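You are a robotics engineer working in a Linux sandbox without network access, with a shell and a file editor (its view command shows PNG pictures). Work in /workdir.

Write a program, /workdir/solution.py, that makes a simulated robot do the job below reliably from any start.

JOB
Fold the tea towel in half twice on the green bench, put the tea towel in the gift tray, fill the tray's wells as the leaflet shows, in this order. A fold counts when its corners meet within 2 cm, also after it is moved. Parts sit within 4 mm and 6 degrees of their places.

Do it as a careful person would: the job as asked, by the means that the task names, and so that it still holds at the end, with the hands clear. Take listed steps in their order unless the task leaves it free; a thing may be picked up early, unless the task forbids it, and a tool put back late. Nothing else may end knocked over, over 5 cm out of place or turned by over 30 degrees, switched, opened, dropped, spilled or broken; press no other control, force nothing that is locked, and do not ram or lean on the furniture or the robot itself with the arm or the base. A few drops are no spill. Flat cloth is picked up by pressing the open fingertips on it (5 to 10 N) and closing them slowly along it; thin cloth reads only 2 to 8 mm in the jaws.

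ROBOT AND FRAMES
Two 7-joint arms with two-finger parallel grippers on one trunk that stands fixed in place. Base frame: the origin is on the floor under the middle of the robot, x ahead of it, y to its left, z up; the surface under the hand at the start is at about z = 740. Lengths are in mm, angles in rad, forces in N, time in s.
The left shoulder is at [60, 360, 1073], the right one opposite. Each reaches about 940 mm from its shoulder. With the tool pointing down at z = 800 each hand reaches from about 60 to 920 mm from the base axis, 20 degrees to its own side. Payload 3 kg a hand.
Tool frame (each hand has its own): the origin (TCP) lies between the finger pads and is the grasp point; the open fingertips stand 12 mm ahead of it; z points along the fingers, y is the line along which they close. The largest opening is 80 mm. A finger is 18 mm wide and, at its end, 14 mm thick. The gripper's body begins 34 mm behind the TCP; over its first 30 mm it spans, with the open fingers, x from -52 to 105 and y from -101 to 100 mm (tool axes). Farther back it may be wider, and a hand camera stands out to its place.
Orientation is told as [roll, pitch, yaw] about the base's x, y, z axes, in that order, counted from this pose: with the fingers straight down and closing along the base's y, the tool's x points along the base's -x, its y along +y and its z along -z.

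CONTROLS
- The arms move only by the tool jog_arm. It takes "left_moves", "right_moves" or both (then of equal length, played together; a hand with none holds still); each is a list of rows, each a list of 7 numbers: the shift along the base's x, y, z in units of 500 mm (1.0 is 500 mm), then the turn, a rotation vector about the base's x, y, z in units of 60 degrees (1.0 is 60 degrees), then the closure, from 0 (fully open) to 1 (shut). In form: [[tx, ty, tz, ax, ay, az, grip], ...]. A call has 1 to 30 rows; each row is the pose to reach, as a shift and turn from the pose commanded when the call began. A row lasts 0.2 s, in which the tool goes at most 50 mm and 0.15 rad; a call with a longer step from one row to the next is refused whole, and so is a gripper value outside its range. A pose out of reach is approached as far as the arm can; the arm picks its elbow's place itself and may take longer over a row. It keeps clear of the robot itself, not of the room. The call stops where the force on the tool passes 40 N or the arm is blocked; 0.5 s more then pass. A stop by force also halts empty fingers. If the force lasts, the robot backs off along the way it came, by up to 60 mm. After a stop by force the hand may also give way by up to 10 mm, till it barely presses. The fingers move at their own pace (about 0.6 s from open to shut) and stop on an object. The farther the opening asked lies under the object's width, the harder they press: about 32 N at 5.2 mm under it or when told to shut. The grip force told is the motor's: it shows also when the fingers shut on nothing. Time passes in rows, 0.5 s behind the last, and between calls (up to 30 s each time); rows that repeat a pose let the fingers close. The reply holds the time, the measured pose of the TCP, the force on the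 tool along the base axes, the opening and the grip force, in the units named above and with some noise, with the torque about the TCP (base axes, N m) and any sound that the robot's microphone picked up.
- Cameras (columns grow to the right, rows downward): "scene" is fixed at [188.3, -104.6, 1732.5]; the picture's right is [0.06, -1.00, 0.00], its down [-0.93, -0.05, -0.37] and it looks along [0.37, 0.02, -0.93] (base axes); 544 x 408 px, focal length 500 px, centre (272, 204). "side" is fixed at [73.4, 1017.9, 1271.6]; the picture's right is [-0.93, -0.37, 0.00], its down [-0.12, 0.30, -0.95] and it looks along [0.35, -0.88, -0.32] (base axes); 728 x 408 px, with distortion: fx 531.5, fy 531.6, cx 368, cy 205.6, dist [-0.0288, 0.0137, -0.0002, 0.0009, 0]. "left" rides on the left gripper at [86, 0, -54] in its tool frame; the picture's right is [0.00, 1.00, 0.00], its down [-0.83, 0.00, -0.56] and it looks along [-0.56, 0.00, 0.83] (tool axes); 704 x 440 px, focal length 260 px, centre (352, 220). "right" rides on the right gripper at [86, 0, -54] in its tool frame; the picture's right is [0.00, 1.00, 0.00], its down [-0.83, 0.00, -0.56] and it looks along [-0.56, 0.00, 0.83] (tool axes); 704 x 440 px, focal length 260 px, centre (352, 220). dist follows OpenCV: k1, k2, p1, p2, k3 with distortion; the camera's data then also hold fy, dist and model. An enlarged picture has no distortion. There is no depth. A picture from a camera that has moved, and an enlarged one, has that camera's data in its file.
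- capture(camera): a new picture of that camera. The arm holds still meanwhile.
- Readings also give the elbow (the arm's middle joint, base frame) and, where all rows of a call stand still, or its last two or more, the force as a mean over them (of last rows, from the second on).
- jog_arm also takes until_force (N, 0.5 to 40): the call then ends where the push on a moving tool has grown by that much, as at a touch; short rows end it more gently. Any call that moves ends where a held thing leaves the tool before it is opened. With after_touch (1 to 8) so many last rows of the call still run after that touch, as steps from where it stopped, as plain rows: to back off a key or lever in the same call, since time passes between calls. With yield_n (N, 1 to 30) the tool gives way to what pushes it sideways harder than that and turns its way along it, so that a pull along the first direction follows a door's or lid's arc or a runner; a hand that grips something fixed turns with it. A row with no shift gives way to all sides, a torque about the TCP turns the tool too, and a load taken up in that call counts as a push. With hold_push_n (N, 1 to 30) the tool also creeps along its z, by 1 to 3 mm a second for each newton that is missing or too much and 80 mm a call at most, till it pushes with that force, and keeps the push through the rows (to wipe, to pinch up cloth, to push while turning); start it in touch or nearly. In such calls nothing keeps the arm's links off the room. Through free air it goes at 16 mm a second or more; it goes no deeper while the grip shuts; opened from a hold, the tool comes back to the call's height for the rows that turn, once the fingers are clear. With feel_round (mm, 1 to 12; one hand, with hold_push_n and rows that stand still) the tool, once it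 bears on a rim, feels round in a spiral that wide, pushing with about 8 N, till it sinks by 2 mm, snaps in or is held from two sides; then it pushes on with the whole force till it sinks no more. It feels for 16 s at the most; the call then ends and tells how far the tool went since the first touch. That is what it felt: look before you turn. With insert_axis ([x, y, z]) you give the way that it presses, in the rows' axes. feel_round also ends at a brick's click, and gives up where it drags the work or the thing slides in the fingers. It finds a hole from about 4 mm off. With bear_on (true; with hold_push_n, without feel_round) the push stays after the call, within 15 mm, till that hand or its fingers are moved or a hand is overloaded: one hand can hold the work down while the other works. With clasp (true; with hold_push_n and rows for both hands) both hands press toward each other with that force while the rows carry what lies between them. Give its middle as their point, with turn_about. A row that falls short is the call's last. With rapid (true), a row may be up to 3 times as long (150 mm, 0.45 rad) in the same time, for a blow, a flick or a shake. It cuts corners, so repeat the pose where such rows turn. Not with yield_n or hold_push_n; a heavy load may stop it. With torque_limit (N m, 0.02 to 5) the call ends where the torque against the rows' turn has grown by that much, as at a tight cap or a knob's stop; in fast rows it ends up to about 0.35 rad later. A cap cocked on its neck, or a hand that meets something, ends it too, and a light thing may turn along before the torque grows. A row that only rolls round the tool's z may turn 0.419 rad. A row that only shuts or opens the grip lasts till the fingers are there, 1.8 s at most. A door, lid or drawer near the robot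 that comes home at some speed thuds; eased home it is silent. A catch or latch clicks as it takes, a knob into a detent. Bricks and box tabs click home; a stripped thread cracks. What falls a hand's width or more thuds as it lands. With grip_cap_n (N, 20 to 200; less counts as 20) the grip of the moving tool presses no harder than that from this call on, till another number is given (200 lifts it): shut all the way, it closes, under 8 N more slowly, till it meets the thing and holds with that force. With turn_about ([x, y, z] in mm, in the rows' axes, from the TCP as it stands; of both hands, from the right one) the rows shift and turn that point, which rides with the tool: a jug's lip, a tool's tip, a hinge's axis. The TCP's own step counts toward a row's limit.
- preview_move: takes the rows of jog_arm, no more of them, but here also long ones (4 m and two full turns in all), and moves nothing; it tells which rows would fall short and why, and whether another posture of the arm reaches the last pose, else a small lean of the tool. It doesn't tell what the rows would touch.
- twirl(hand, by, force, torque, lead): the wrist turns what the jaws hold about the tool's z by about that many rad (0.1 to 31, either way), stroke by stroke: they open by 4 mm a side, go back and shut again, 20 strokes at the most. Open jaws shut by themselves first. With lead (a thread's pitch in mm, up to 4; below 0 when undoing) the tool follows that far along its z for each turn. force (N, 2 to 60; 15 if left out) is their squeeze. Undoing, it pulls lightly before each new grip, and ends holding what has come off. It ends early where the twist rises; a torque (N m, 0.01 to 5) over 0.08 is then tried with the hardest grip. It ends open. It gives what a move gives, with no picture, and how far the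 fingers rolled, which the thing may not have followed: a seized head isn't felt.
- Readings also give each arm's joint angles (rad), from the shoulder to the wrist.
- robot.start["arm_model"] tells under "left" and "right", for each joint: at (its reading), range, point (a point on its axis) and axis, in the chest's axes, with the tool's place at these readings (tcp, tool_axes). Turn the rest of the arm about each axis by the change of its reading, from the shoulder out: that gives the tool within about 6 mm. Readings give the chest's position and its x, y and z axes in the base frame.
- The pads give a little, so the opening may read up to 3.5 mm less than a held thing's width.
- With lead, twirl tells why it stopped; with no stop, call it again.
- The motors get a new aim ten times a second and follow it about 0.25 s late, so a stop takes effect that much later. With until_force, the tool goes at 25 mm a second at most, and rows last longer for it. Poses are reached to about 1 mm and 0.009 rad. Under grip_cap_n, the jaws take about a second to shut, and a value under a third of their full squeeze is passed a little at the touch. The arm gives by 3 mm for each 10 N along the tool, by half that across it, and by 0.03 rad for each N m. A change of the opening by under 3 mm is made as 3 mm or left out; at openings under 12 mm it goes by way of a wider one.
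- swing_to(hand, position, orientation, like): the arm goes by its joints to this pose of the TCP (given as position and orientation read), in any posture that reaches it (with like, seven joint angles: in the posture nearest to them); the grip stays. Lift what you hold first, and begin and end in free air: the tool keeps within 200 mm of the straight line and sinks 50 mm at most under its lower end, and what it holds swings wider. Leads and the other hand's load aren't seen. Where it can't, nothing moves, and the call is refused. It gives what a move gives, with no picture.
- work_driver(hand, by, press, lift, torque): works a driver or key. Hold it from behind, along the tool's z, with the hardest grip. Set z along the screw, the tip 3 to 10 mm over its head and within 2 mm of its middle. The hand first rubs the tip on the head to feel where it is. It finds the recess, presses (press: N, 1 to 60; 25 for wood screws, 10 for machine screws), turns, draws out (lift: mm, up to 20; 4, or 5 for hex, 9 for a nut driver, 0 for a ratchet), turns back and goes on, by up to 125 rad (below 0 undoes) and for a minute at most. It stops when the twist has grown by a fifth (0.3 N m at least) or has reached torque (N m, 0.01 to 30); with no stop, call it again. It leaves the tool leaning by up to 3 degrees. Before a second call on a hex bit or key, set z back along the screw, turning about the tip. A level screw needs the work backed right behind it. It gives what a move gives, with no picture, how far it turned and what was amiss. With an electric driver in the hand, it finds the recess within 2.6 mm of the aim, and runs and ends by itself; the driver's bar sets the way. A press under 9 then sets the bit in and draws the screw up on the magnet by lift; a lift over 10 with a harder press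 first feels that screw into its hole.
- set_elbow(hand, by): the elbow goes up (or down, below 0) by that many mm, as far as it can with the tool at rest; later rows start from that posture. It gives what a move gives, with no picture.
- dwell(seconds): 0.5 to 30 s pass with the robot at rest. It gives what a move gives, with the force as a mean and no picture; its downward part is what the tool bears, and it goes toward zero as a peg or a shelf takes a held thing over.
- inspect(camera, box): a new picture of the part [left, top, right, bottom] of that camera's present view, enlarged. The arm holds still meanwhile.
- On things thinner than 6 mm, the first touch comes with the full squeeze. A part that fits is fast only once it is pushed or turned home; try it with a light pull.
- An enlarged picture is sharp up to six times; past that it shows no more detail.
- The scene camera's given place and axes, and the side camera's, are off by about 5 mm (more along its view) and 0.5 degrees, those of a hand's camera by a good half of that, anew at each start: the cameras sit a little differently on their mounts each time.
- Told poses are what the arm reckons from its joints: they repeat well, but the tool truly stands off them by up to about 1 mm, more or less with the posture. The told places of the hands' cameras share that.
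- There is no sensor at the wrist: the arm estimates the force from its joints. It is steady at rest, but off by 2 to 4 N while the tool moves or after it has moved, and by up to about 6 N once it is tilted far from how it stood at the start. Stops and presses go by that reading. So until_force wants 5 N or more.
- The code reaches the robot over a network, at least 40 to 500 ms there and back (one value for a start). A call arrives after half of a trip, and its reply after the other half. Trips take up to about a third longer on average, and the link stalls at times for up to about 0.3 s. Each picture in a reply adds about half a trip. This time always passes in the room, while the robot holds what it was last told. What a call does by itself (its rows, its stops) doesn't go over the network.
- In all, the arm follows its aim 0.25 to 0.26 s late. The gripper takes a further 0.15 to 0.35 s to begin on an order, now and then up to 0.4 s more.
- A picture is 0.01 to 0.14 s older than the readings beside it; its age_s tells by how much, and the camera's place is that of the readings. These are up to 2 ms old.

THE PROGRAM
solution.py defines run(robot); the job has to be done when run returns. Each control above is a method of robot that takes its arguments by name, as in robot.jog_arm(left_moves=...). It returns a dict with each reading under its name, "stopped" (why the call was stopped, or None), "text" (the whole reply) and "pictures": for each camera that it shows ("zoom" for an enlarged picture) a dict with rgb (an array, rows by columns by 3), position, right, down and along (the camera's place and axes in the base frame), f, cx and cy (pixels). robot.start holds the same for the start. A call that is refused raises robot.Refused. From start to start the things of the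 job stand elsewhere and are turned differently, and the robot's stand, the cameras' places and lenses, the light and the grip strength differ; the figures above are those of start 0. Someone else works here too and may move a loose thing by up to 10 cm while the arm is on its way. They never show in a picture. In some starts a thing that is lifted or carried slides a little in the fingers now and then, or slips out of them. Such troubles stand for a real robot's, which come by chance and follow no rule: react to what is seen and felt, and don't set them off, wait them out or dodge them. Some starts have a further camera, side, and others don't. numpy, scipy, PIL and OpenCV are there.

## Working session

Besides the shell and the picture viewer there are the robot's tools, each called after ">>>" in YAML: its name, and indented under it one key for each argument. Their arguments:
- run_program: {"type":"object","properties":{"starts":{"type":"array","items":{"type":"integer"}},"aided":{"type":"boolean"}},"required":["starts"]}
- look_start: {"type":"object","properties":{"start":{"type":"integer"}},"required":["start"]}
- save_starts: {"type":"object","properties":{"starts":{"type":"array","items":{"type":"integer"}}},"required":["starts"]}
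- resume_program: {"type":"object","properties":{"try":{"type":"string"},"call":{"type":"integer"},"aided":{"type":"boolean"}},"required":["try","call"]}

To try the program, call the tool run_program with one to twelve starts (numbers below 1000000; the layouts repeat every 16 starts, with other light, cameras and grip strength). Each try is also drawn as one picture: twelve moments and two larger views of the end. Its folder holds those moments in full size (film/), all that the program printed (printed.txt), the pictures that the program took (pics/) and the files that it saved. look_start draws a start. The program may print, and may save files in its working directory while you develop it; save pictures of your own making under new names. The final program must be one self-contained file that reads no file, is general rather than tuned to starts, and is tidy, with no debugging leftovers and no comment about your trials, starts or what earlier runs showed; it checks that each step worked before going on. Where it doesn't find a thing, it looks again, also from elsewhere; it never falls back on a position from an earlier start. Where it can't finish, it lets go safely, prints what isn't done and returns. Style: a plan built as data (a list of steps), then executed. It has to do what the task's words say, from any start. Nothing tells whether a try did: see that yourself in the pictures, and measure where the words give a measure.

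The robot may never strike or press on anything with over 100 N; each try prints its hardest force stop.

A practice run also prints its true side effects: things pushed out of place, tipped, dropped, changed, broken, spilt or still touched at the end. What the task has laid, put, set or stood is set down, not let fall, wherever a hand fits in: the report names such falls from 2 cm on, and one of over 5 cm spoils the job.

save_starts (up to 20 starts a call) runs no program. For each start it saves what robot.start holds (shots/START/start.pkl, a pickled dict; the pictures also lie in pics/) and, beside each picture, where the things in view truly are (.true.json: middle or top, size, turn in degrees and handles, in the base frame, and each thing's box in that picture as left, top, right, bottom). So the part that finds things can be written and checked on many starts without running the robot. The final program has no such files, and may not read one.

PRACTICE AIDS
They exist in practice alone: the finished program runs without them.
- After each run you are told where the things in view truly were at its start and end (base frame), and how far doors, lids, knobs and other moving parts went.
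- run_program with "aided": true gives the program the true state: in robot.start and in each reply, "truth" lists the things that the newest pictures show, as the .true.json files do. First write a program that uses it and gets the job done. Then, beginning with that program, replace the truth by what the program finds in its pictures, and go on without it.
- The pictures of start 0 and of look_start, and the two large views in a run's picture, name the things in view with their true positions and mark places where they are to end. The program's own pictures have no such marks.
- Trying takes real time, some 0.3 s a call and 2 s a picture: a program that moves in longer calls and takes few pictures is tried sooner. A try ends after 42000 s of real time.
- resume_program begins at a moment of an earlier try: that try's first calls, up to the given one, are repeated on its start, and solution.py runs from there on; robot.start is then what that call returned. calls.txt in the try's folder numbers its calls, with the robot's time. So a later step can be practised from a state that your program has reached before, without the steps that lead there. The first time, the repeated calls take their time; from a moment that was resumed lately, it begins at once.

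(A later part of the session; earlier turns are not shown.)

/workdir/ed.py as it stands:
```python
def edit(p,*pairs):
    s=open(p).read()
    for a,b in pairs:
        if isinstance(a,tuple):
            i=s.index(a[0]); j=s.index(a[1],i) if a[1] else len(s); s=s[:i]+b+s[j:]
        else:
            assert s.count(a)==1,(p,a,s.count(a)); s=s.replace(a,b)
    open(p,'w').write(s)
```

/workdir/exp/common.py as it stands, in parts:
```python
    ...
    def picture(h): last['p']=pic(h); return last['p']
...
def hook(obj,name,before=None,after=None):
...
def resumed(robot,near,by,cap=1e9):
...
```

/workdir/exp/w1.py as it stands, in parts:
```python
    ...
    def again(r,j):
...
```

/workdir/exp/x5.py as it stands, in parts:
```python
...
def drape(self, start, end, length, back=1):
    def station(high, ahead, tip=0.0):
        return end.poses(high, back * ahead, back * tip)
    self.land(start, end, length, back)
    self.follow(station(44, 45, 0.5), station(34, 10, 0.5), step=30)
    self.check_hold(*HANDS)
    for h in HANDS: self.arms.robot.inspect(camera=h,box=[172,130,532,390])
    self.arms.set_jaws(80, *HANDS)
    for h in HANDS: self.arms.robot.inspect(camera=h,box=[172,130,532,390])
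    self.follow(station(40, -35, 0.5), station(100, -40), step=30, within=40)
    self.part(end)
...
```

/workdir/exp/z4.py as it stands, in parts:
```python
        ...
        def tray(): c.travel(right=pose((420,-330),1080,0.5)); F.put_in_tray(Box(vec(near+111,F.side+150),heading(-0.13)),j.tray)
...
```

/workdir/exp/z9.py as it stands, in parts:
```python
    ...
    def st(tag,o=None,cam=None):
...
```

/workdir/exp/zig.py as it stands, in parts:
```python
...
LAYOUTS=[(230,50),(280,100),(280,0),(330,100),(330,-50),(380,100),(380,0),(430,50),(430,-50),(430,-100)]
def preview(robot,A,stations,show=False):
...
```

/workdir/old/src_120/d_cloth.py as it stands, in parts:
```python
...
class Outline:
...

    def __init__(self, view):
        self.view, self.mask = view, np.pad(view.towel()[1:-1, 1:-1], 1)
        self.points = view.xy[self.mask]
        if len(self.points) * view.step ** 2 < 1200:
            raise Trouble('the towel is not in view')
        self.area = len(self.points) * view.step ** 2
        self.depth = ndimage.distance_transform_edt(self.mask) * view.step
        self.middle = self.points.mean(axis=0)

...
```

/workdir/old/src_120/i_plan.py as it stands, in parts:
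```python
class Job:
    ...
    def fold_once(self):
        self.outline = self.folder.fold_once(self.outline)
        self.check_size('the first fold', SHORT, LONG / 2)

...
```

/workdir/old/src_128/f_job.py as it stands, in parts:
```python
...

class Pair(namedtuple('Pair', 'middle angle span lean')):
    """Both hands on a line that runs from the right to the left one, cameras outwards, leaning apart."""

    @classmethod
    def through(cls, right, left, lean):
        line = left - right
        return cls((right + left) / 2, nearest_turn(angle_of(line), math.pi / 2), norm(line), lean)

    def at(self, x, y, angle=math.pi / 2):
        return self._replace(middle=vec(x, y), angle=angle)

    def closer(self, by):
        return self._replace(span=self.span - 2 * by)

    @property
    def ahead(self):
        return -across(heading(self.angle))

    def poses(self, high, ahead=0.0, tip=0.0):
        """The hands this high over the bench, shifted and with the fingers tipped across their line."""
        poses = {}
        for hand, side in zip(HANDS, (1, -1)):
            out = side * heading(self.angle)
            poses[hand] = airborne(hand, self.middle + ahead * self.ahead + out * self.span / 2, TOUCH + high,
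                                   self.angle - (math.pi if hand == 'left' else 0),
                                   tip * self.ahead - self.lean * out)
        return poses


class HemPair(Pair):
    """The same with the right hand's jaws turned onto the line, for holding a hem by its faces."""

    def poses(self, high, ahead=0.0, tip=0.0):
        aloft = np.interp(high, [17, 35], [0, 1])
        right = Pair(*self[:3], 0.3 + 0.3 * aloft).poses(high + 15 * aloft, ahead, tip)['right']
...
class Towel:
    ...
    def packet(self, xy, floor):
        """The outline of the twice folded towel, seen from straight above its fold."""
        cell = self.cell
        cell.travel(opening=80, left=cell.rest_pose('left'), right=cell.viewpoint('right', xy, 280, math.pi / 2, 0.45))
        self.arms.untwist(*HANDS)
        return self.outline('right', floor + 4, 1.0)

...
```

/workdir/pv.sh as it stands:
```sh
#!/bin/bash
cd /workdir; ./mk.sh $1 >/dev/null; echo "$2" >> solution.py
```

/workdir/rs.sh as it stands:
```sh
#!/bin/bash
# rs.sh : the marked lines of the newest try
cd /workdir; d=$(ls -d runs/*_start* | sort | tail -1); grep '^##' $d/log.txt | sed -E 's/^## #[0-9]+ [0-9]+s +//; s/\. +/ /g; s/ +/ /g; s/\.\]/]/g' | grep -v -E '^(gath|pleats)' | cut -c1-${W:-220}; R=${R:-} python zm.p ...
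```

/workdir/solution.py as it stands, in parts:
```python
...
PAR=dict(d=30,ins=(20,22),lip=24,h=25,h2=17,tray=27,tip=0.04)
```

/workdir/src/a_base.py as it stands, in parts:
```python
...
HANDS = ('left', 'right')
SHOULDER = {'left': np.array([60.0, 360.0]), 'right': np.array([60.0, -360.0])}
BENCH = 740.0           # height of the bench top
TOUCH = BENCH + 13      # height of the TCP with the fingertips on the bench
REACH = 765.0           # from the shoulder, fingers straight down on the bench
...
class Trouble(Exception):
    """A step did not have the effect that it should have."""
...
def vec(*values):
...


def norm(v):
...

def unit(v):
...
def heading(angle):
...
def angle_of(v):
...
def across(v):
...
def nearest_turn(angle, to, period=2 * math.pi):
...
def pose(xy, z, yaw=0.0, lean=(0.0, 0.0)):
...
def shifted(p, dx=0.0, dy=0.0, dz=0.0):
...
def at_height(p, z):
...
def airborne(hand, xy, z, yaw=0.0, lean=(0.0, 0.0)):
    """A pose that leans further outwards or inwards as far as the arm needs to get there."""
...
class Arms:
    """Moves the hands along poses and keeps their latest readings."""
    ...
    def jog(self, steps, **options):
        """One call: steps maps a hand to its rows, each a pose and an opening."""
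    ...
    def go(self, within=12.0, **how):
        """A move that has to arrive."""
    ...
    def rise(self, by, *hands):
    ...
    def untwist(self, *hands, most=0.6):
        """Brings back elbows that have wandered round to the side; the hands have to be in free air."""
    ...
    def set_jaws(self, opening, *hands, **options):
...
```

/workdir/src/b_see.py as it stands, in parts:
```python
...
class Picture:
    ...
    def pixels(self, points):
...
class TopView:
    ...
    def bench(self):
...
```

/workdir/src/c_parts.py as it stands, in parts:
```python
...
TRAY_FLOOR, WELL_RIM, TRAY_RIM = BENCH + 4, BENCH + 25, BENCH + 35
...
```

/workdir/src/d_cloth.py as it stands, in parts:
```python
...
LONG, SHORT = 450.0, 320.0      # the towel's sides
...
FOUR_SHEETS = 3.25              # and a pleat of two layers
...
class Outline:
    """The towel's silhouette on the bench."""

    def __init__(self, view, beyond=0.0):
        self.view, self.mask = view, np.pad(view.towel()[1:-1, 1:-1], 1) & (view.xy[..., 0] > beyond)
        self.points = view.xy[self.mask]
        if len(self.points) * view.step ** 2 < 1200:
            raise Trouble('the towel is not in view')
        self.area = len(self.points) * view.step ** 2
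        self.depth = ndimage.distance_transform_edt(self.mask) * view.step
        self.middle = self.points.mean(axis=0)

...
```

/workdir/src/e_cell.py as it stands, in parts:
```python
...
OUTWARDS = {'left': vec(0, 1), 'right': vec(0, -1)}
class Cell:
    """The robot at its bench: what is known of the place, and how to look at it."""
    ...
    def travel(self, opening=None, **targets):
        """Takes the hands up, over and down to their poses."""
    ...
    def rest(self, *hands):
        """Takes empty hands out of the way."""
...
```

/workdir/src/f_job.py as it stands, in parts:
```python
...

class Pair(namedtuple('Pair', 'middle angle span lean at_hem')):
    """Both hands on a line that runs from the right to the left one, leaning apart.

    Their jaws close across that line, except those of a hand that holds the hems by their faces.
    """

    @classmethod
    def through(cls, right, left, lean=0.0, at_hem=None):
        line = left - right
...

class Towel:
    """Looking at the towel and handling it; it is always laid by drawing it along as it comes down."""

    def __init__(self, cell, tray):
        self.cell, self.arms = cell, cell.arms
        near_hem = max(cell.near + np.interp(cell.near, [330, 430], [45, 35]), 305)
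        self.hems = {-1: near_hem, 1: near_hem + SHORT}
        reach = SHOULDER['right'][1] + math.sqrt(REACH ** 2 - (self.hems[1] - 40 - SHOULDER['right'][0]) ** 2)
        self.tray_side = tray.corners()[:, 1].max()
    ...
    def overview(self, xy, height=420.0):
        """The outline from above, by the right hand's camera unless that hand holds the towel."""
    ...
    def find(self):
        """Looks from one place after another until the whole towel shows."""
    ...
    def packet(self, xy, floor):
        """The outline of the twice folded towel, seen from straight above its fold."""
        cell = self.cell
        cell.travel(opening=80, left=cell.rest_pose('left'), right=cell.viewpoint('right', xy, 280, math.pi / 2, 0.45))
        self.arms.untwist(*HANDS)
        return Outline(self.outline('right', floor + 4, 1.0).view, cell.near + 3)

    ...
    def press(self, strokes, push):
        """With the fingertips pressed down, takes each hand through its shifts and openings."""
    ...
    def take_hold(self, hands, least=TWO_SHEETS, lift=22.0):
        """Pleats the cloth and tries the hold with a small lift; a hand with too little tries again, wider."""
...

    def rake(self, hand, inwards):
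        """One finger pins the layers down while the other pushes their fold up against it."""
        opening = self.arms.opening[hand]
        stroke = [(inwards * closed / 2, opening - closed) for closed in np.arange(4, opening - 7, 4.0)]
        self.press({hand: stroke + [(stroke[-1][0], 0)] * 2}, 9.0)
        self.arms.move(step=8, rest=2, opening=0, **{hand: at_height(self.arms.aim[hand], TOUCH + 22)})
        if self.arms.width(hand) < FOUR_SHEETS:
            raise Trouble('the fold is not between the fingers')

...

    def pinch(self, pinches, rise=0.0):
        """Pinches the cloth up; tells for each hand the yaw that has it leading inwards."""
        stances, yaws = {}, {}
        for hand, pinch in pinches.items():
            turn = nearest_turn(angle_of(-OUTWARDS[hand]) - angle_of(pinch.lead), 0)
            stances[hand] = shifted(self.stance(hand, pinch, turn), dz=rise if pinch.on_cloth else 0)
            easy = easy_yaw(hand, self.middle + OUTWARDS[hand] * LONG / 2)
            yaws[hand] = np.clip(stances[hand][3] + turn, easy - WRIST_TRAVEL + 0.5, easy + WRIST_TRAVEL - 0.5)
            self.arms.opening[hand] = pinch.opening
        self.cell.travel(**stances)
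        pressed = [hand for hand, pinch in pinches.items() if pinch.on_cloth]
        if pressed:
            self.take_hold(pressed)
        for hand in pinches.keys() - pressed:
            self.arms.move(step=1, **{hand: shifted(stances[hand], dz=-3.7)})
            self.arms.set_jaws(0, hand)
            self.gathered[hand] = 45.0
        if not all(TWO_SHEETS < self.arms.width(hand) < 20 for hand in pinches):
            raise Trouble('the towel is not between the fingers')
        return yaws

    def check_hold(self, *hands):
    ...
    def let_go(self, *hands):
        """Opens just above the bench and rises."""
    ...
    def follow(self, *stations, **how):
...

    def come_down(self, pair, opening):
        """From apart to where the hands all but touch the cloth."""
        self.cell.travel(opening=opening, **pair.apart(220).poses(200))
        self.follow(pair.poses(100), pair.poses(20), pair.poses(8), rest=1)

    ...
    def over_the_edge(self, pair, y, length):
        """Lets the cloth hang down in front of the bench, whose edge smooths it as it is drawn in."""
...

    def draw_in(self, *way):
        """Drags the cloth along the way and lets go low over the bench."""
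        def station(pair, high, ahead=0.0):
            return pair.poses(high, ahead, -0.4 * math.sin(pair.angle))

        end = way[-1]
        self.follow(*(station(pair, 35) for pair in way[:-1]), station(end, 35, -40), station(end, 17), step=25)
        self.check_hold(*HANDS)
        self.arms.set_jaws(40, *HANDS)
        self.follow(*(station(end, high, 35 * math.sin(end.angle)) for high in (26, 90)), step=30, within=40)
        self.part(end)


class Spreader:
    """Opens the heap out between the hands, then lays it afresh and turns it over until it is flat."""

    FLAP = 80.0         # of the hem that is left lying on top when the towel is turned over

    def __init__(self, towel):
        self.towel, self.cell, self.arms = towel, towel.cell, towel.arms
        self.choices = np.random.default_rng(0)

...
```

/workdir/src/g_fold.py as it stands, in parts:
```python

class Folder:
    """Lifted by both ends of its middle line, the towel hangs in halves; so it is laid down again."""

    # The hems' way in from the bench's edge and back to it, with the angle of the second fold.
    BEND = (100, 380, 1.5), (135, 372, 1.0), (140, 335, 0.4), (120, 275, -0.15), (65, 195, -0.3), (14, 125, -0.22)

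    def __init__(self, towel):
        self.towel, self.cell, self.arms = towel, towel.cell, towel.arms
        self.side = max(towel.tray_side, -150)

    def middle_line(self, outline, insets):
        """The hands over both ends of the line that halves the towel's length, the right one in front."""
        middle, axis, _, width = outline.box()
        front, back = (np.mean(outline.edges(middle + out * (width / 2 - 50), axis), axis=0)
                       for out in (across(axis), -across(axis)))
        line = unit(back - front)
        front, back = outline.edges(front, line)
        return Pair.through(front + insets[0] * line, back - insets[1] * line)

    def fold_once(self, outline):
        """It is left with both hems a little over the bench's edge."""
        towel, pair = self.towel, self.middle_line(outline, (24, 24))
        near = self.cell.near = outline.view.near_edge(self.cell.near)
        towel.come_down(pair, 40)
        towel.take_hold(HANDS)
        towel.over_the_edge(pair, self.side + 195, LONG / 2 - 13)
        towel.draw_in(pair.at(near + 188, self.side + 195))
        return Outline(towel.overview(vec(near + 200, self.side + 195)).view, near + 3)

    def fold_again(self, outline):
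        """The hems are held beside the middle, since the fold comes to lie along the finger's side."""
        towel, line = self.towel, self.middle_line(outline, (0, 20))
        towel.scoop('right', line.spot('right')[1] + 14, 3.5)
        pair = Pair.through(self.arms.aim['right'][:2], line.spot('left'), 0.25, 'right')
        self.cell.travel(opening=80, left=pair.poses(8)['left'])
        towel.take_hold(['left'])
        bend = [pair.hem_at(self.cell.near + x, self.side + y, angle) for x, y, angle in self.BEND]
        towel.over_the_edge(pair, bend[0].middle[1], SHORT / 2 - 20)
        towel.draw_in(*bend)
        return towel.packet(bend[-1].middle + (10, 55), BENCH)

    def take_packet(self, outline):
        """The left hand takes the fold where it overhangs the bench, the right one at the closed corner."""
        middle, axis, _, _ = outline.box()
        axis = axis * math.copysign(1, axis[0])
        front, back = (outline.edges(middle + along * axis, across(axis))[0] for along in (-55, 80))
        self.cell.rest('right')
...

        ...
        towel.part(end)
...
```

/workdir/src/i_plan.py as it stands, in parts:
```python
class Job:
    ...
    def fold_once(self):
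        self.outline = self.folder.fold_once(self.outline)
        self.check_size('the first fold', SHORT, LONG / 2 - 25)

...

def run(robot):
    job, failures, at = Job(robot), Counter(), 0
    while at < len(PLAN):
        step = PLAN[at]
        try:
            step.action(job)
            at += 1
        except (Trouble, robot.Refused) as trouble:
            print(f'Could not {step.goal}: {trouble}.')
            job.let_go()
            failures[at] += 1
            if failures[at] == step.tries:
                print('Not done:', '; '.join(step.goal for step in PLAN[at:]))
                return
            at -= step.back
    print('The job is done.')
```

```bash
cd /workdir; python - <<'E'
import re
from ed import edit
s=open('src/f_job.py').read()
a=s.index('class Pair('); b=s.index('class Towel:')
s=s[:a]+'''class Pair(namedtuple('Pair', 'middle angle span lean')):
    """Both hands on a line that runs from the right to the left one; they lean apart and close across it."""

    @classmethod
    def through(cls, right, left, lean=0.0):
        line = left - right
        return cls((right + left) / 2, nearest_turn(angle_of(line), math.pi / 2), norm(line), lean)

    @property
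    def forwards(self):
        return -across(heading(self.angle))

    def at(self, x, y, angle=math.pi / 2):
        return self._replace(middle=vec(x, y), angle=angle)

    def closer(self, by):
        return self._replace(span=self.span - 2 * by)

    def spot(self, hand):
        return self.middle + OUTWARDS[hand][1] * heading(self.angle) * self.span / 2

    def apart(self, span):
        """Side by side, as the hands come and go."""
        return self._replace(angle=np.clip(self.angle, 0.9, math.pi - 0.9), span=max(self.span, span), lean=0)

    def poses(self, high, ahead=0.0, tip=0.0):
        """The hands this high over the bench, shifted and with the fingers tipped across their line."""
        return {hand: airborne(hand, self.spot(hand) + ahead * self.forwards, TOUCH + high,
                               self.angle - (math.pi if hand == 'left' else 0),
                               tip * self.forwards - side * self.lean * heading(self.angle))
                for hand, side in zip(HANDS, (1, -1))}


'''+s[b:]
a=s.index('    def rake('); b=s.index('    def pinch(')
s=s[:a]+'''    def rake(self, inwards):
        """One finger of each hand pins the layers down while the other pushes their edge up against it."""
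        arms, opening = self.arms, self.arms.opening['left']
        shifts = np.linspace(0, (opening - 3) / 2, 25)[1:]
        openings = np.repeat([*np.linspace(opening, 3, 9)[1:-1], 0], 3)
        stroke = [(inwards * shift, opening) for shift, opening in zip(shifts, openings)]
        self.press(dict.fromkeys(HANDS, stroke + stroke[-1:] * 4), 9.0)
        arms.move(step=8, rest=2, opening=0,
                  **{hand: at_height(shifted(arms.aim[hand], *5 * inwards), TOUCH + 22) for hand in HANDS})
        return all(map(arms.holds, HANDS))

    def clasp(self, hand, end):
        """Closes the fingers, on the way to a pose, on cloth that already stands between them."""
        start, opening = self.arms.aim[hand], self.arms.opening[hand]
        self.arms.jog({hand: [(end + (start - end) * min(1, part * 1.3), opening * part)
                              for part in (*np.linspace(0.9, 0, 10), 0, 0)]})

'''+s[b:]
open('src/f_job.py','w').write(s)
edit('src/f_job.py',(s[s.index('    def draw_in('):s.index('class Spreader')],'''    def draw_in(self, end):
        """Drags the cloth in and lets go low over the bench."""
        self.follow(end.poses(35, -40, -0.4), end.poses(17, 0, -0.4), step=25)
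        self.check_hold(*HANDS)
        self.arms.set_jaws(40, *HANDS)
        self.follow(end.poses(26, 35, -0.4), end.poses(90, 35, -0.4), step=30, within=40)
        self.part(end)


'''))
open('src/g_fold.py','w').write('''

class Folder:
    """Makes the two folds and takes the packet to the tray."""

    def __init__(self, towel):
        self.towel, self.cell, self.arms = towel, towel.cell, towel.arms
        self.crease = vec(max(self.cell.near + 230, 555), max(towel.tray_side, -150) + SHORT / 2 + 52)

    def middle_line(self, outline, inset):
        """The hands over both ends of the line that halves the towel's length, the right one in front."""
        middle, axis, _, width = outline.box()
        front, back = (np.mean(outline.edges(middle + out * (width / 2 - 50), axis), axis=0)
                       for out in (across(axis), -across(axis)))
        line = unit(back - front)
        front, back = outline.edges(front, line)
        return Pair.through(front + inset * line, back - inset * line)

    def along_side(self, outline, axis, depth, insets):
        """The near and the far end of a line that runs this deep inside the side that faces the tray."""
        middle, axis = outline.box()[0], axis * math.copysign(1, axis[0])
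        inwards, ends = across(axis), []
        for out, inset in zip((-axis, axis), insets):
            side = outline.edges(middle + 75 * out, inwards)[0]
            ends.append(outline.edges(side + 26 * inwards, out)[1] + (depth - 26) * inwards - inset * out)
        return ends

    def fold_once(self, outline):
        """Lifted by both ends of its middle line, the towel hangs in halves; so it is laid down again."""
        towel, pair = self.towel, self.middle_line(outline, 24)
        towel.come_down(pair, 40)
        towel.take_hold(HANDS)
        towel.over_the_edge(pair, self.crease[1], LONG / 2 - 13)
        towel.draw_in(pair.at(*self.crease))
        return towel.overview(self.crease - (40, 0))

    def take_side(self, outline):
        """Rakes up the side that faces the tray; tells where the hands are and where they have to lay it."""
        towel = self.towel
        for opening in 38, 44, 50:
            inwards = outline.box()[1]
            pair = Pair.through(*self.along_side(outline, across(inwards), opening / 2 - 8, (20, 22)), 0.2)
            ends = [outline.edges(pair.spot(hand), inwards, 20)[1] - (opening - 22) * inwards for hand in HANDS[::-1]]
            towel.come_down(pair, opening, -0.04)
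            if towel.rake(inwards):
                return pair._replace(middle=pair.middle + opening / 2 * inwards), Pair.through(*ends, pair.lean)
            self.arms.set_jaws(opening, *HANDS)
            self.arms.rise(60, *HANDS)
            towel.part(pair)
            outline = towel.overview(self.crease - (40, 0))
        raise Trouble('the side does not come between the fingers')

    def fold_again(self, outline):
        """Turns one side over onto the other; the open fingers stroke it down as they leave."""
        towel, (pair, end) = self.towel, self.take_side(outline)
        towel.follow(pair.poses(70, -45), pair.poses(105, -norm(end.middle - pair.middle) / 2, 0.1), step=30)
        towel.follow(end.poses(70, 45, 0.3), end.poses(25, 0, 0.35), step=20, rest=1)
        towel.check_hold(*HANDS)
        self.arms.set_jaws(40, *HANDS)
        towel.follow(end.poses(17, -20, 0.3), end.poses(17, -55, 0.2), end.poses(60, -60), step=10, within=40)
        towel.part(end)
        return towel.packet(end.middle - (0, 60), BENCH)

    def plough(self, pair):
        """A finger of the left hand runs along under the lifted fold and stands it up between the jaws."""
        for deeper in 0, 7, 14:
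            way = (65, 70, -11), (65, 16, -11), (60, 16, 20 + deeper), (13, 16, 27 + deeper)
            self.arms.go(step=12, rest=1, left=[pair.closer(by).poses(high, ahead, 0.25)['left'] for by, high, ahead in way])
            self.towel.clasp('left', pair.closer(13).poses(9, deeper - 9)['left'])
            if self.arms.width('left') > FOUR_SHEETS:
                return
            self.towel.let_go('left')
        raise Trouble('the fold does not come between the fingers')

    def put_in_tray(self, outline, tray):
        """Takes it by the fold, the closed corner first, and draws it in over the tray's wall."""
        towel, pair = self.towel, Pair.through(*self.along_side(outline, outline.box()[1], 25, (25, 20))[::-1], 0.25)
        towel.come_down(pair, 60)
        self.arms.move(opening=80, left=pair.poses(70)['left'])
        towel.take_hold(['right'], FOUR_SHEETS, 85)
        self.plough(pair)
        pair = pair.closer(4)
        end = pair.at(*tray.compartment, angle_of(tray.along) + math.pi)
        towel.follow(pair.poses(65, -15), end.poses(70, 100, 0.2), end.poses(60, 20, 0.2), end.poses(36, -55, 0.2),
                     end.poses(26, -38, 0.2), step=20, within=20)
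        towel.check_hold(*HANDS)
        self.arms.set_jaws(40, *HANDS)
        towel.follow(end.poses(50, -55, 0.2), end.poses(110, -45), step=30, within=40)
        towel.part(end)
        return towel.packet(tray.compartment, TRAY_FLOOR)
''')
edit('src/f_job.py',("def come_down(self, pair, opening):","def come_down(self, pair, opening, tip=0.0):"),
("pair.poses(20), pair.poses(8), rest=1)","pair.poses(20, 0, tip), pair.poses(8, 0, tip), rest=1)"),
("return Outline(self.outline('right', floor + 4, 1.0).view, cell.near + 3)","return self.outline('right', floor + 4, 1.0)"))
edit('src/d_cloth.py',("def __init__(self, view, beyond=0.0):","def __init__(self, view):"),(" & (view.xy[..., 0] > beyond)",""))
edit('src/i_plan.py',("SHORT, LONG / 2 - 25)","SHORT, LONG / 2)"))
open('exp/z4.py','w').write('''def run(robot):
    tt=[t for t in robot.start['truth'] if t['name']=='green bench'][0]['top']; near,by=tt[0]-365,tt[1]
    robot,j,true=resumed(robot,near,by); c=j.cell; A=c.arms; T=j.towel; F=j.folder
    c.rest('left')
    c.travel(left=pose((480,330),1050,-1.5),right=pose((480,-50),1050,1.5)); A.untwist(*HANDS,most=0.2); st=[]; home=dict(A.aim)
    nop=lambda *a,**k:None
    def move(a,step=0,rest=0,opening=0,options=0,within=0,**w):
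        for i in range(len(np.atleast_2d(next(iter(w.values()))))): A.aim.update({h:np.atleast_2d(w[h])[i] for h in w}); st.append(dict(A.aim))
    Arms.go=Arms.move=move; Towel.take_hold=lambda t,h,l=0,lift=22:move(0,**{x:at_height(A.aim[x],TOUCH+lift) for x in h}); Cell.rest=Towel.check_hold=Towel.packet=Towel.overview=Arms.set_jaws=nop; Arms.width=lambda *a:5
    Cell.travel=lambda c,opening=None,**t:move(0,**t)
    Towel.rake=lambda t,i:1; Towel.clasp=lambda t,h,e:move(0,**{h:e})
    class Box:
        def __init__(s,m,ax,L,W): s.m,s.ax,s.L,s.W=m,ax,L,W; s.middle=m
        def box(s): return s.m,s.ax,s.L,s.W
        def edges(s,p,d,b=0): h=(s.L if abs(d@s.ax)>0.9 else s.W)/2; q=p-d*((p-s.m)@d); return q-h*d,q+h*d
    def tryit(op):
        st.clear(); op(); A.aim.update(home); r=preview(robot,A,st[:30]); return (f'({len(st)})'+(r[r.find('row'):].replace('the arm would meet the other arm; short by','arms')[:90]) if r!='ok' else r)
    for near,by in LAYOUTS:
        c.near,c.left_edge=near,by+640; j.tray.strip=vec(near+170,by-382); j.tray.compartment=j.tray.strip+(0,139); T=Towel(c,j.tray); F=Folder(T)
        a=tryit(lambda:F.fold_again(Box(F.crease-(100,0),heading(math.pi/2),325,232))); la=st[7]['right'][4:].round(2).tolist(),st[3]['left'][4:].round(2).tolist()
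        b=tryit(lambda:F.put_in_tray(Box(F.crease+(-100,83),heading(0),238,170),j.tray))
        print(near,by,'f2',a,*la,'tray',b,st[PAR['k']]['right'][4:].round(2).tolist())
''')
E
grep -n 'near_edge\|NOSING' src/*.py; ./pv.sh z4 "PAR=dict(k=3)"
```

```text
src/b_see.py:5:NOSING = 10.0           # the bench's edges are reckoned this far inside its rim
src/b_see.py:91:    def near_edge(self, guess):
src/b_see.py:99:        return self.xy[close][-1, 0, 0] - depth + NOSING
```

>>> run_program:
  starts: [8]
  aided: true

```text
start 8: the program ran to its end; ended at 11 s after 24 calls; force stops 0; side effects: none; picture: runs/143_start8/film.png
truly, at the start (base frame, mm): tea towel middle [589.0, 253.0, 759.0], its own corners [[551.0, 177.0, 741.0], [627.0, 156.0, 741.0], [574.0, 331.0, 741.0], [508.0, 360.0, 741.0]], 26% lying open; green bench top [745.0, 0.0, 740.0], turned 90.0 degrees; gift tray top [550.0, -243.0, 744.0], turned 90.0 degrees; copper cup middle [661.0, -60.0, 770.0], turned 137.0 degrees; copper cup middle [758.0, -225.0, 770.0], turned -139.0 degrees; tea tin middle [805.0, -10.0, 775.0], turned 116.0 degrees; pocket flask middle [778.0, -418.0, 820.0], turned 134.0 degrees; gift tray middle [550.0, -280.0, 757.0], turned -90.0 degrees
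truly, at the end (base frame, mm): tea towel middle [589.0, 253.0, 759.0], its own corners [[551.0, 177.0, 741.0], [627.0, 156.0, 741.0], [574.0, 331.0, 741.0], [508.0, 360.0, 741.0]], 26% lying open; green bench top [745.0, 0.0, 740.0], turned 90.0 degrees; gift tray top [550.0, -243.0, 744.0], turned 90.0 degrees; copper cup middle [661.0, -60.0, 770.0], turned 137.0 degrees; copper cup middle [758.0, -225.0, 770.0], turned -139.0 degrees; tea tin middle [805.0, -10.0, 775.0], turned 116.0 degrees; pocket flask middle [778.0, -418.0, 820.0], turned 134.0 degrees; gift tray middle [550.0, -280.0, 757.0], turned -90.0 degrees
```

```bash
cd /workdir; W=300 ./rs.sh
```

```text
230 50 f2 ok [0.2, -0.35] [-0.2, 0.04] tray ok [-0.25, 0.0]
280 100 f2 ok [0.25, -0.23] [-0.2, 0.04] tray ok [-0.21, 0.05]
280 0 f2 ok [0.2, -0.35] [-0.2, 0.04] tray ok [-0.25, 0.0]
330 100 f2 ok [0.26, -0.22] [-0.2, 0.04] tray ok [-0.19, 0.06]
330 -50 f2 ok [0.2, -0.35] [-0.2, 0.04] tray ok [-0.25, 0.0]
380 100 f2 ok [0.31, -0.14] [-0.2, 0.04] tray (19)row 7, 8, 9 (row 7: arms 25.0 mm and 0.087 rad; no clear posture reaches the last pose fro [-0.06, 0.19]
380 0 f2 ok [0.2, -0.35] [-0.2, 0.04] tray ok [-0.25, 0.0]
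430 50 f2 ok [0.26, -0.26] [-0.2, 0.04] tray (19)row 7, 8, 9 (row 7: arms 37.0 mm and 0.157 rad; no clear posture reaches the last pose fro [-0.03, 0.19]
430 -50 f2 ok [0.2, -0.35] [-0.13, -0.01] tray (19)row 7 (row 7: arms 22.0 mm and 0.087 rad; no clear posture reaches the last pose from here [-0.16, 0.06]
430 -100 f2 ok [0.2, -0.35] [-0.13, -0.01] tray (19)row 7 (row 7: arms 22.0 mm and 0.087 rad; no clear posture reaches the last pose from here [-0.16, 0.06]
02:32:54
```

```bash
cd /workdir; python - <<'E'
from ed import edit
edit('src/g_fold.py',('''    def plough(''','''    def draw_near(self, outline):
        """Slides the packet towards the tray where its closed corner is a long reach for the right hand."""
        near, far = self.along_side(outline, outline.box()[1], 30, (0, 0))
        way = vec(0, SHOULDER['right'][1] + math.sqrt(PAR.get('R',REACH-10) ** 2 - (far[0] + 30 - SHOULDER['right'][0]) ** 2) - far[1])
        if way[1] > -10:
            return outline
        self.cell.travel(opening=80, right=pose((near + far) / 2, TOUCH + 10, angle_of(far - near) + math.pi / 2))
        self.towel.press({'right': [(way * part, 80) for part in np.linspace(0.05, 1, 20)]}, 6.0)
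        self.arms.rise(50, 'right')
        return self.towel.packet(outline.middle + way, BENCH)

    def plough('''),
('''        towel, pair = self.towel, Pair.through(*self.along_side(''','''        towel, outline = self.towel, self.draw_near(outline)
        pair = Pair.through(*self.along_side('''))
open('exp/z5.py','w').write('''def run(robot):
    E,by=PAR.get('lay',(380,0)); robot,j,true=resumed(robot,E,by); T=j.towel; c=j.cell; A=c.arms; F=j.folder; robot.order=PAR.get('order')
    def st(tag,o=None,*cams):
        q=robot.cor[robot.order]; d=(q-q[0])[:,:2]
        print(tag,'y',d[1:,1],'x',d[1:,0],'z',q[:,2]-740,true(gap)[:7],q[0,:2],o and (np.round(o.box()[2:]),np.round(o.box()[0])),[A.width(h) for h in HANDS],robot.T['tea towel'][0]['top_z']-740)
        if o: u,v=c.picture('right').pixels([*o.middle,745]); robot.inspect(camera='right',box=[int(u-170),max(0,int(v-106)),int(u+170),min(439,int(v+106))])
        for cam in cams: robot.inspect(camera=cam,box=[192,140,512,340])
    hook(Towel,'packet',after=lambda o,*a:st('packet',o)); hook(Towel,'rake',after=lambda o,*a:st('raked',None,*HANDS))
    hook(Folder,'plough',before=lambda *a:st('corner',None,'right'),after=lambda o,*a:st('ploughed',None,'left'))
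    try:
        if A.width('left')<20:
            A.opening.update(left=0,right=0); pair=Pair.through(A.aim['right'][:2],A.aim['left'][:2]); T.draw_in(pair.at(*F.crease))
        if robot.order: o=T.packet(F.crease+(-100,90),BENCH)
        else:
            o=T.overview(F.crease-(40,0)); q=robot.cor; i=np.argsort(q[:,1]+q[:,2]*2.5); robot.order=[i[2],i[3],i[1],i[0]]; st('first'); o=F.fold_again(o)
        if PAR.get('more'): eval(PAR['more'])(robot,j,o,st)
        else: F.put_in_tray(o,j.tray)
    except Exception: print('CRASH',traceback.format_exc()[-340:])
''')
E
./pv.sh z5 "PAR=dict(R=695)"
```

```text
(no output)
```

>>> resume_program:
  try: "141_start56"
  call: 249
  aided: true

```text
start 56: the program ran to its end; ended at 702 s after 46 calls; force stops 0; side effects: none; picture: runs/144_start56/film.png
truly, at the start (base frame, mm): tea towel middle [589.0, 253.0, 759.0], its own corners [[551.0, 177.0, 741.0], [627.0, 156.0, 741.0], [574.0, 331.0, 741.0], [508.0, 360.0, 741.0]], 26% lying open; green bench top [745.0, 0.0, 740.0], turned 90.0 degrees; gift tray top [550.0, -243.0, 744.0], turned 90.0 degrees; copper cup middle [661.0, -60.0, 770.0], turned 137.0 degrees; copper cup middle [758.0, -225.0, 770.0], turned -139.0 degrees; tea tin middle [805.0, -10.0, 775.0], turned 116.0 degrees; pocket flask middle [778.0, -418.0, 820.0], turned 134.0 degrees; gift tray middle [550.0, -280.0, 757.0], turned -90.0 degrees; gift leaflet middle [988.0, -21.0, 873.0], turned -88.0 degrees
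truly, at the end (base frame, mm): tea towel middle [541.0, -254.0, 749.0], its own corners [[422.0, -200.0, 747.0], [437.0, -166.0, 745.0], [433.0, -180.0, 755.0], [427.0, -200.0, 745.0]], 26% lying open; green bench top [745.0, 0.0, 740.0], turned 90.0 degrees; gift tray top [550.0, -244.0, 744.0], turned 90.0 degrees; copper cup middle [560.0, -566.0, 770.0], turned 139.0 degrees; copper cup middle [758.0, -225.0, 770.0], turned -139.0 degrees; tea tin middle [650.0, -567.0, 775.0], turned 118.0 degrees; pocket flask middle [440.0, -567.0, 820.0], turned 133.0 degrees; gift tray middle [550.0, -281.0, 757.0], turned -90.0 degrees
```

```bash
cd /workdir; ./rs.sh 4 380
```

```text
first y [ 0 -318 -325] x [0 3 0] z [ 1 3 17 1] GAPS 2 [417 240] None [80.2, 80.2] 17.0
raked y [ -8 -290 -289] x [-6 10 2] z [ 1 2 40 19] GAPS 10 [417 234] None [2.3, 2.7] 40.0
packet y [-8 33 21] x [-6 13 11] z [ 1 2 1 11] GAP 45 [416 233] (([245., 178]), ([532., 183])) [80.2, 79.8] 28.0
packet y [-8 34 22] x [-6 13 10] z [ 1 2 1 10] GAP 46 [416 52] (([241., 180]), ([533., 1])) [80.2, 79.8] 28.0
corner y [-8 34 22] x [-6 17 13] z [ 1 2 1 10] GAP 48 [448 36] None [80.2, 12.2] 103.0
ploughed y [-7 30 15] x [-6 14 7] z [1 2 1 9] GAP 42 [445 25] None [4.6, 12.2] 103.0
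packet y [ 0 34 20] x [-5 10 6] z [ 5 7 5 15] GAP 37 [ 427 -200] (([243., 183]), ([ 545., -245])) [80.2, 80.2] 26.0
02:38:45
```

View /workdir/v/a.png

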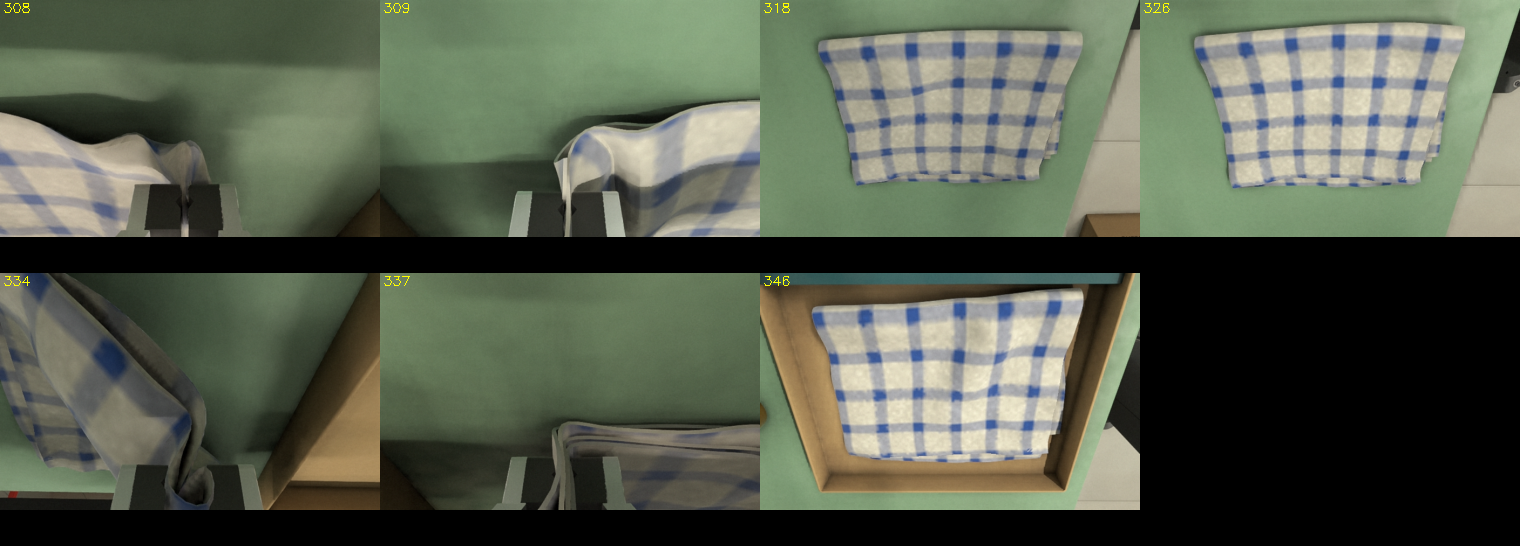

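```bash
cd /workdir; python - <<'E'
from ed import edit
s=open('src/f_job.py').read()
edit('src/f_job.py',(s[s.index("        shifts = np.linspace(0, (opening - 3)"):s.index("        return all(map(arms.holds, HANDS))")],
'''        shifts = np.linspace(0, (opening - 12) / 2, 22)[1:]
        openings = np.repeat(np.linspace(opening, 12, 8)[1:], 3)
        self.press(dict.fromkeys(HANDS, [(inwards * shift, gap) for shift, gap in zip(shifts, openings)]), 9.0)
        arms.move(step=2, rest=1, opening=0,
                  **{hand: at_height(shifted(arms.aim[hand], *8 * inwards), TOUCH + 22) for hand in HANDS})
'''))
edit('src/g_fold.py',('''        self.arms.set_jaws(40, *HANDS)
        towel.follow(end.poses(17, -20, 0.3), end.poses(17, -55, 0.2), end.poses(60, -60), step=10, within=40)
''','''        self.arms.set_jaws(80, *HANDS)
        towel.follow(end.poses(35, -20, 0.3), end.poses(80, -30), step=15, within=40)
'''),("(opening - 22)","(opening - PAR.get('lip',18))"),("for opening in 38, 44, 50:","for opening in PAR.get('O',38), 44, 50:"))
edit('exp/z5.py',("else: F.put_in_tray(o,j.tray)","elif PAR.get('tray'): F.put_in_tray(o,j.tray)"),
("    try:\n","    hook(Arms,'set_jaws',before=lambda *a:robot.order and st('down',None,'right'),after=lambda *a:robot.order and st('open',None,'right')); hook(Towel,'press',after=lambda *a:print([A.width(h) for h in HANDS]))\n    try:\n"))
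E
./pv.sh z5 "PAR=dict()"
```

```text
(no output)
```

>>> resume_program:
  try: "141_start56"
  call: 249
  aided: true

```text
start 56: the program ran to its end; ended at 642 s after 21 calls; force stops 0; side effects: none; picture: runs/145_start56/film.png
truly, at the start (base frame, mm): tea towel middle [589.0, 253.0, 759.0], its own corners [[551.0, 177.0, 741.0], [627.0, 156.0, 741.0], [574.0, 331.0, 741.0], [508.0, 360.0, 741.0]], 26% lying open; green bench top [745.0, 0.0, 740.0], turned 90.0 degrees; gift tray top [550.0, -243.0, 744.0], turned 90.0 degrees; copper cup middle [661.0, -60.0, 770.0], turned 137.0 degrees; copper cup middle [758.0, -225.0, 770.0], turned -139.0 degrees; tea tin middle [805.0, -10.0, 775.0], turned 116.0 degrees; pocket flask middle [778.0, -418.0, 820.0], turned 134.0 degrees; gift tray middle [550.0, -280.0, 757.0], turned -90.0 degrees; gift leaflet middle [988.0, -21.0, 873.0], turned -88.0 degrees
truly, at the end (base frame, mm): tea towel middle [534.0, 165.0, 744.0], its own corners [[419.0, 237.0, 743.0], [436.0, 247.0, 741.0], [428.0, 233.0, 752.0], [419.0, 238.0, 741.0]], 26% lying open; green bench top [745.0, 0.0, 740.0], turned 90.0 degrees; gift tray top [550.0, -243.0, 744.0], turned 90.0 degrees; copper cup middle [560.0, -566.0, 770.0], turned 139.0 degrees; copper cup middle [758.0, -225.0, 770.0], turned -139.0 degrees; tea tin middle [650.0, -567.0, 775.0], turned 118.0 degrees; pocket flask middle [440.0, -567.0, 820.0], turned 133.0 degrees
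```

```bash
cd /workdir; ./rs.sh 5 320
```

```text
first y [ 0 -318 -325] x [0 3 0] z [ 1 3 17 1] GAPS 2 [417 240] None [80.2, 80.2] 17.0
[15.2, 14.8]
raked y [ -1 -298 -298] x [0 6 4] z [ 1 3 36 19] GAPS 2 [419 238] None [1.9, 2.3] 38.0
down y [ -1 -16 -22] x [-1 5 3] z [ 1 3 39 23] GAP 42 [419 238] None [1.9, 2.3] 42.0
open y [-1 9 -5] x [ 0 17 9] z [ 1 3 1 12] GAP 20 [419 238] None [79.8, 80.2] 24.0
packet y [-1 9 -5] x [ 0 17 9] z [ 1 3 1 12] GAP 20 [419 238] (([241., 172]), ([539., 167])) [79.8, 80.2] 24.0
02:41:56
```

View /workdir/v/a.png

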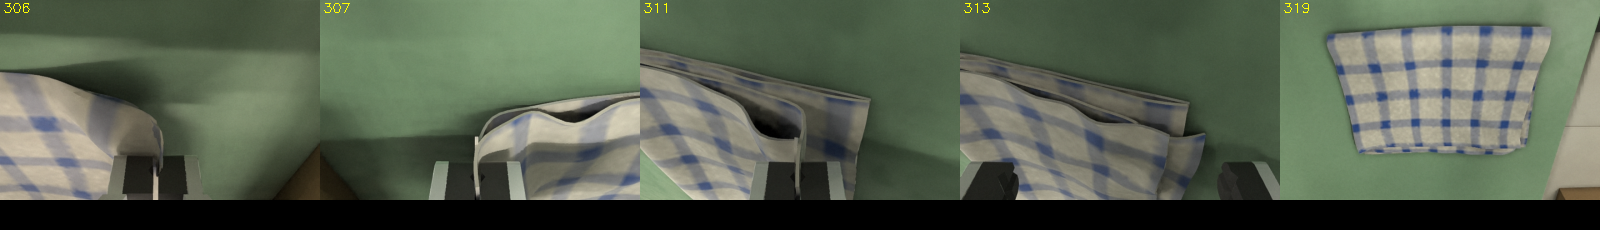

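```bash
cd /workdir; python - <<'E'
from ed import edit
edit('src/g_fold.py',('''end.poses(25, 0, 0.35), step=20, rest=1)''','''end.poses(25, 0, 0.3), end.poses(*PAR['low']), step=20, rest=1)'''),
('''        self.arms.set_jaws(80, *HANDS)
        towel.follow(end.poses(35, -20, 0.3), end.poses(80, -30), step=15, within=40)
''','''        self.arms.set_jaws(PAR['op'], *HANDS)
        towel.follow(end.poses(22, -10, 0.2), end.poses(35, -20, 0.2), end.poses(80, -30), step=10, within=40, opening=80)
'''),("Pair.through(*ends, pair.lean)","Pair.through(*ends, pair.lean).closer(-PAR['sp'])"))
edit('exp/z5.py',("st('down',None,'right'),","(st('down',None,'right','left'),side(robot,[530,220,760],100)),"))
E
./pv.sh z5 "PAR=dict(low=(13,4,0.2),op=30,sp=2)"
```

```text
(no output)
```

>>> resume_program:
  try: "141_start56"
  call: 249
  aided: true

```text
start 56: the program ran to its end; ended at 648 s after 23 calls; force stops 0; side effects: none; picture: runs/146_start56/film.png
truly, at the start (base frame, mm): tea towel middle [589.0, 253.0, 759.0], its own corners [[551.0, 177.0, 741.0], [627.0, 156.0, 741.0], [574.0, 331.0, 741.0], [508.0, 360.0, 741.0]], 26% lying open; green bench top [745.0, 0.0, 740.0], turned 90.0 degrees; gift tray top [550.0, -243.0, 744.0], turned 90.0 degrees; copper cup middle [661.0, -60.0, 770.0], turned 137.0 degrees; copper cup middle [758.0, -225.0, 770.0], turned -139.0 degrees; tea tin middle [805.0, -10.0, 775.0], turned 116.0 degrees; pocket flask middle [778.0, -418.0, 820.0], turned 134.0 degrees; gift tray middle [550.0, -280.0, 757.0], turned -90.0 degrees; gift leaflet middle [988.0, -21.0, 873.0], turned -88.0 degrees
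truly, at the end (base frame, mm): tea towel middle [533.0, 163.0, 744.0], its own corners [[421.0, 237.0, 743.0], [433.0, 243.0, 742.0], [423.0, 223.0, 749.0], [422.0, 237.0, 741.0]], 26% lying open; green bench top [745.0, 0.0, 740.0], turned 90.0 degrees; gift tray top [550.0, -243.0, 744.0], turned 90.0 degrees; copper cup middle [560.0, -566.0, 770.0], turned 139.0 degrees; copper cup middle [758.0, -225.0, 770.0], turned -139.0 degrees; tea tin middle [650.0, -567.0, 775.0], turned 118.0 degrees; pocket flask middle [440.0, -567.0, 820.0], turned 133.0 degrees
```

```bash
cd /workdir; ./rs.sh 4 400
```

```text
first y [ 0 -318 -325] x [0 3 0] z [ 1 3 17 1] GAPS 2 [417 240] None [80.2, 80.2] 17.0
[15.2, 14.8]
raked y [ 0 -297 -297] x [0 5 1] z [ 1 3 36 20] GAPS 2 [421 237] None [2.3, 2.3] 38.0
down y [ 0 -16 -20] x [0 5 1] z [ 1 3 29 14] GAP 33 [419 235] None [2.3, 2.3] 31.0
open y [ 0 -4 -20] x [-1 14 0] z [ 1 3 30 20] GAP 32 [422 237] None [30.0, 30.4] 31.0
packet y [ 0 6 -14] x [-1 11 1] z [1 3 2 9] GAP 23 [422 237] (([238., 171]), ([538., 164])) [79.8, 79.8] 19.0
02:45:07
```

View /workdir/v/a.png

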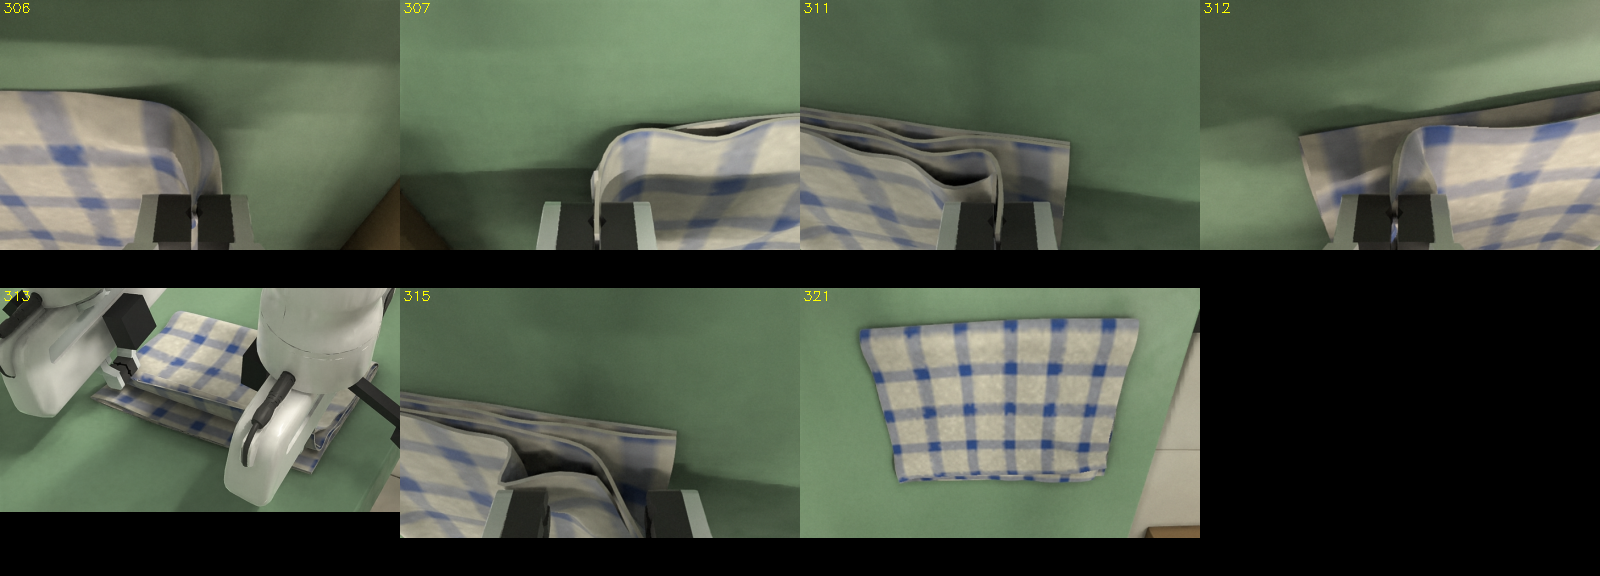

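```bash
cd /workdir; python - <<'E'
from ed import edit
edit('src/f_job.py',('''        shifts = np.linspace(0, (opening - 12) / 2, 22)[1:]
        openings = np.repeat(np.linspace(opening, 12, 8)[1:], 3)
''','''        openings = np.repeat(np.linspace(opening, PAR.get('g',12), min(9, round((opening - PAR.get('g',12)) / 3.6)) + 1)[1:], 3)
        shifts = np.linspace(0, (opening - PAR.get('g',12)) / 2, len(openings) + 1)[1:]
'''))
edit('exp/z5.py',("(st('down',None,'right','left'),side(robot,[530,220,760],100)),","st('down',None,'right'),"),("after=lambda *a:print([A.width(h) for h in HANDS]))","after=lambda *a:robot.order and st('pressed',None,*HANDS))"))
E
./pv.sh z5 "PAR=dict(low=(20,0,0.3),op=40,sp=2,O=29,lip=16,g=8)"
```

```text
(no output)
```

>>> resume_program:
  try: "141_start56"
  call: 249
  aided: true

```text
start 56: the program ran to its end; ended at 642 s after 23 calls; force stops 0; side effects: none; picture: runs/147_start56/film.png
truly, at the start (base frame, mm): tea towel middle [589.0, 253.0, 759.0], its own corners [[551.0, 177.0, 741.0], [627.0, 156.0, 741.0], [574.0, 331.0, 741.0], [508.0, 360.0, 741.0]], 26% lying open; green bench top [745.0, 0.0, 740.0], turned 90.0 degrees; gift tray top [550.0, -243.0, 744.0], turned 90.0 degrees; copper cup middle [661.0, -60.0, 770.0], turned 137.0 degrees; copper cup middle [758.0, -225.0, 770.0], turned -139.0 degrees; tea tin middle [805.0, -10.0, 775.0], turned 116.0 degrees; pocket flask middle [778.0, -418.0, 820.0], turned 134.0 degrees; gift tray middle [550.0, -280.0, 757.0], turned -90.0 degrees; gift leaflet middle [988.0, -21.0, 873.0], turned -88.0 degrees
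truly, at the end (base frame, mm): tea towel middle [524.0, 166.0, 743.0], its own corners [[421.0, 249.0, 743.0], [417.0, 249.0, 743.0], [416.0, 234.0, 750.0], [421.0, 248.0, 741.0]], 26% lying open; green bench top [745.0, 0.0, 740.0], turned 90.0 degrees; gift tray top [550.0, -243.0, 744.0], turned 90.0 degrees; copper cup middle [560.0, -566.0, 770.0], turned 139.0 degrees; copper cup middle [758.0, -225.0, 770.0], turned -139.0 degrees; tea tin middle [650.0, -567.0, 775.0], turned 118.0 degrees; pocket flask middle [440.0, -567.0, 820.0], turned 133.0 degrees
```

```bash
cd /workdir; ./rs.sh 4 400
```

```text
first y [ 0 -318 -325] x [0 3 0] z [ 1 3 17 1] GAPS 2 [417 240] None [80.2, 80.2] 17.0
pressed y [ 0 -309 -313] x [ 0 0 -1] z [ 1 3 17 1] GAPS 2 [419 239] None [8.4, 8.4] 17.0
raked y [ 0 -303 -302] x [ 0 -1 1] z [ 1 3 36 19] GAPS 2 [419 239] None [1.9, 2.3] 36.0
down y [ 1 -19 -24] x [ 0 -4 -3] z [ 1 3 34 18] GAP 38 [421 248] None [1.9, 2.3] 34.0
open y [ 1 -2 -19] x [ 0 -3 -3] z [ 1 3 20 21] GAP 28 [421 248] None [39.9, 40.3] 23.0
packet y [ 1 1 -14] x [ 0 -4 -5] z [ 1 3 3 10] GAP 17 [421 248] (([237., 172]), ([527., 167])) [79.8, 80.2] 16.0
02:47:58
```

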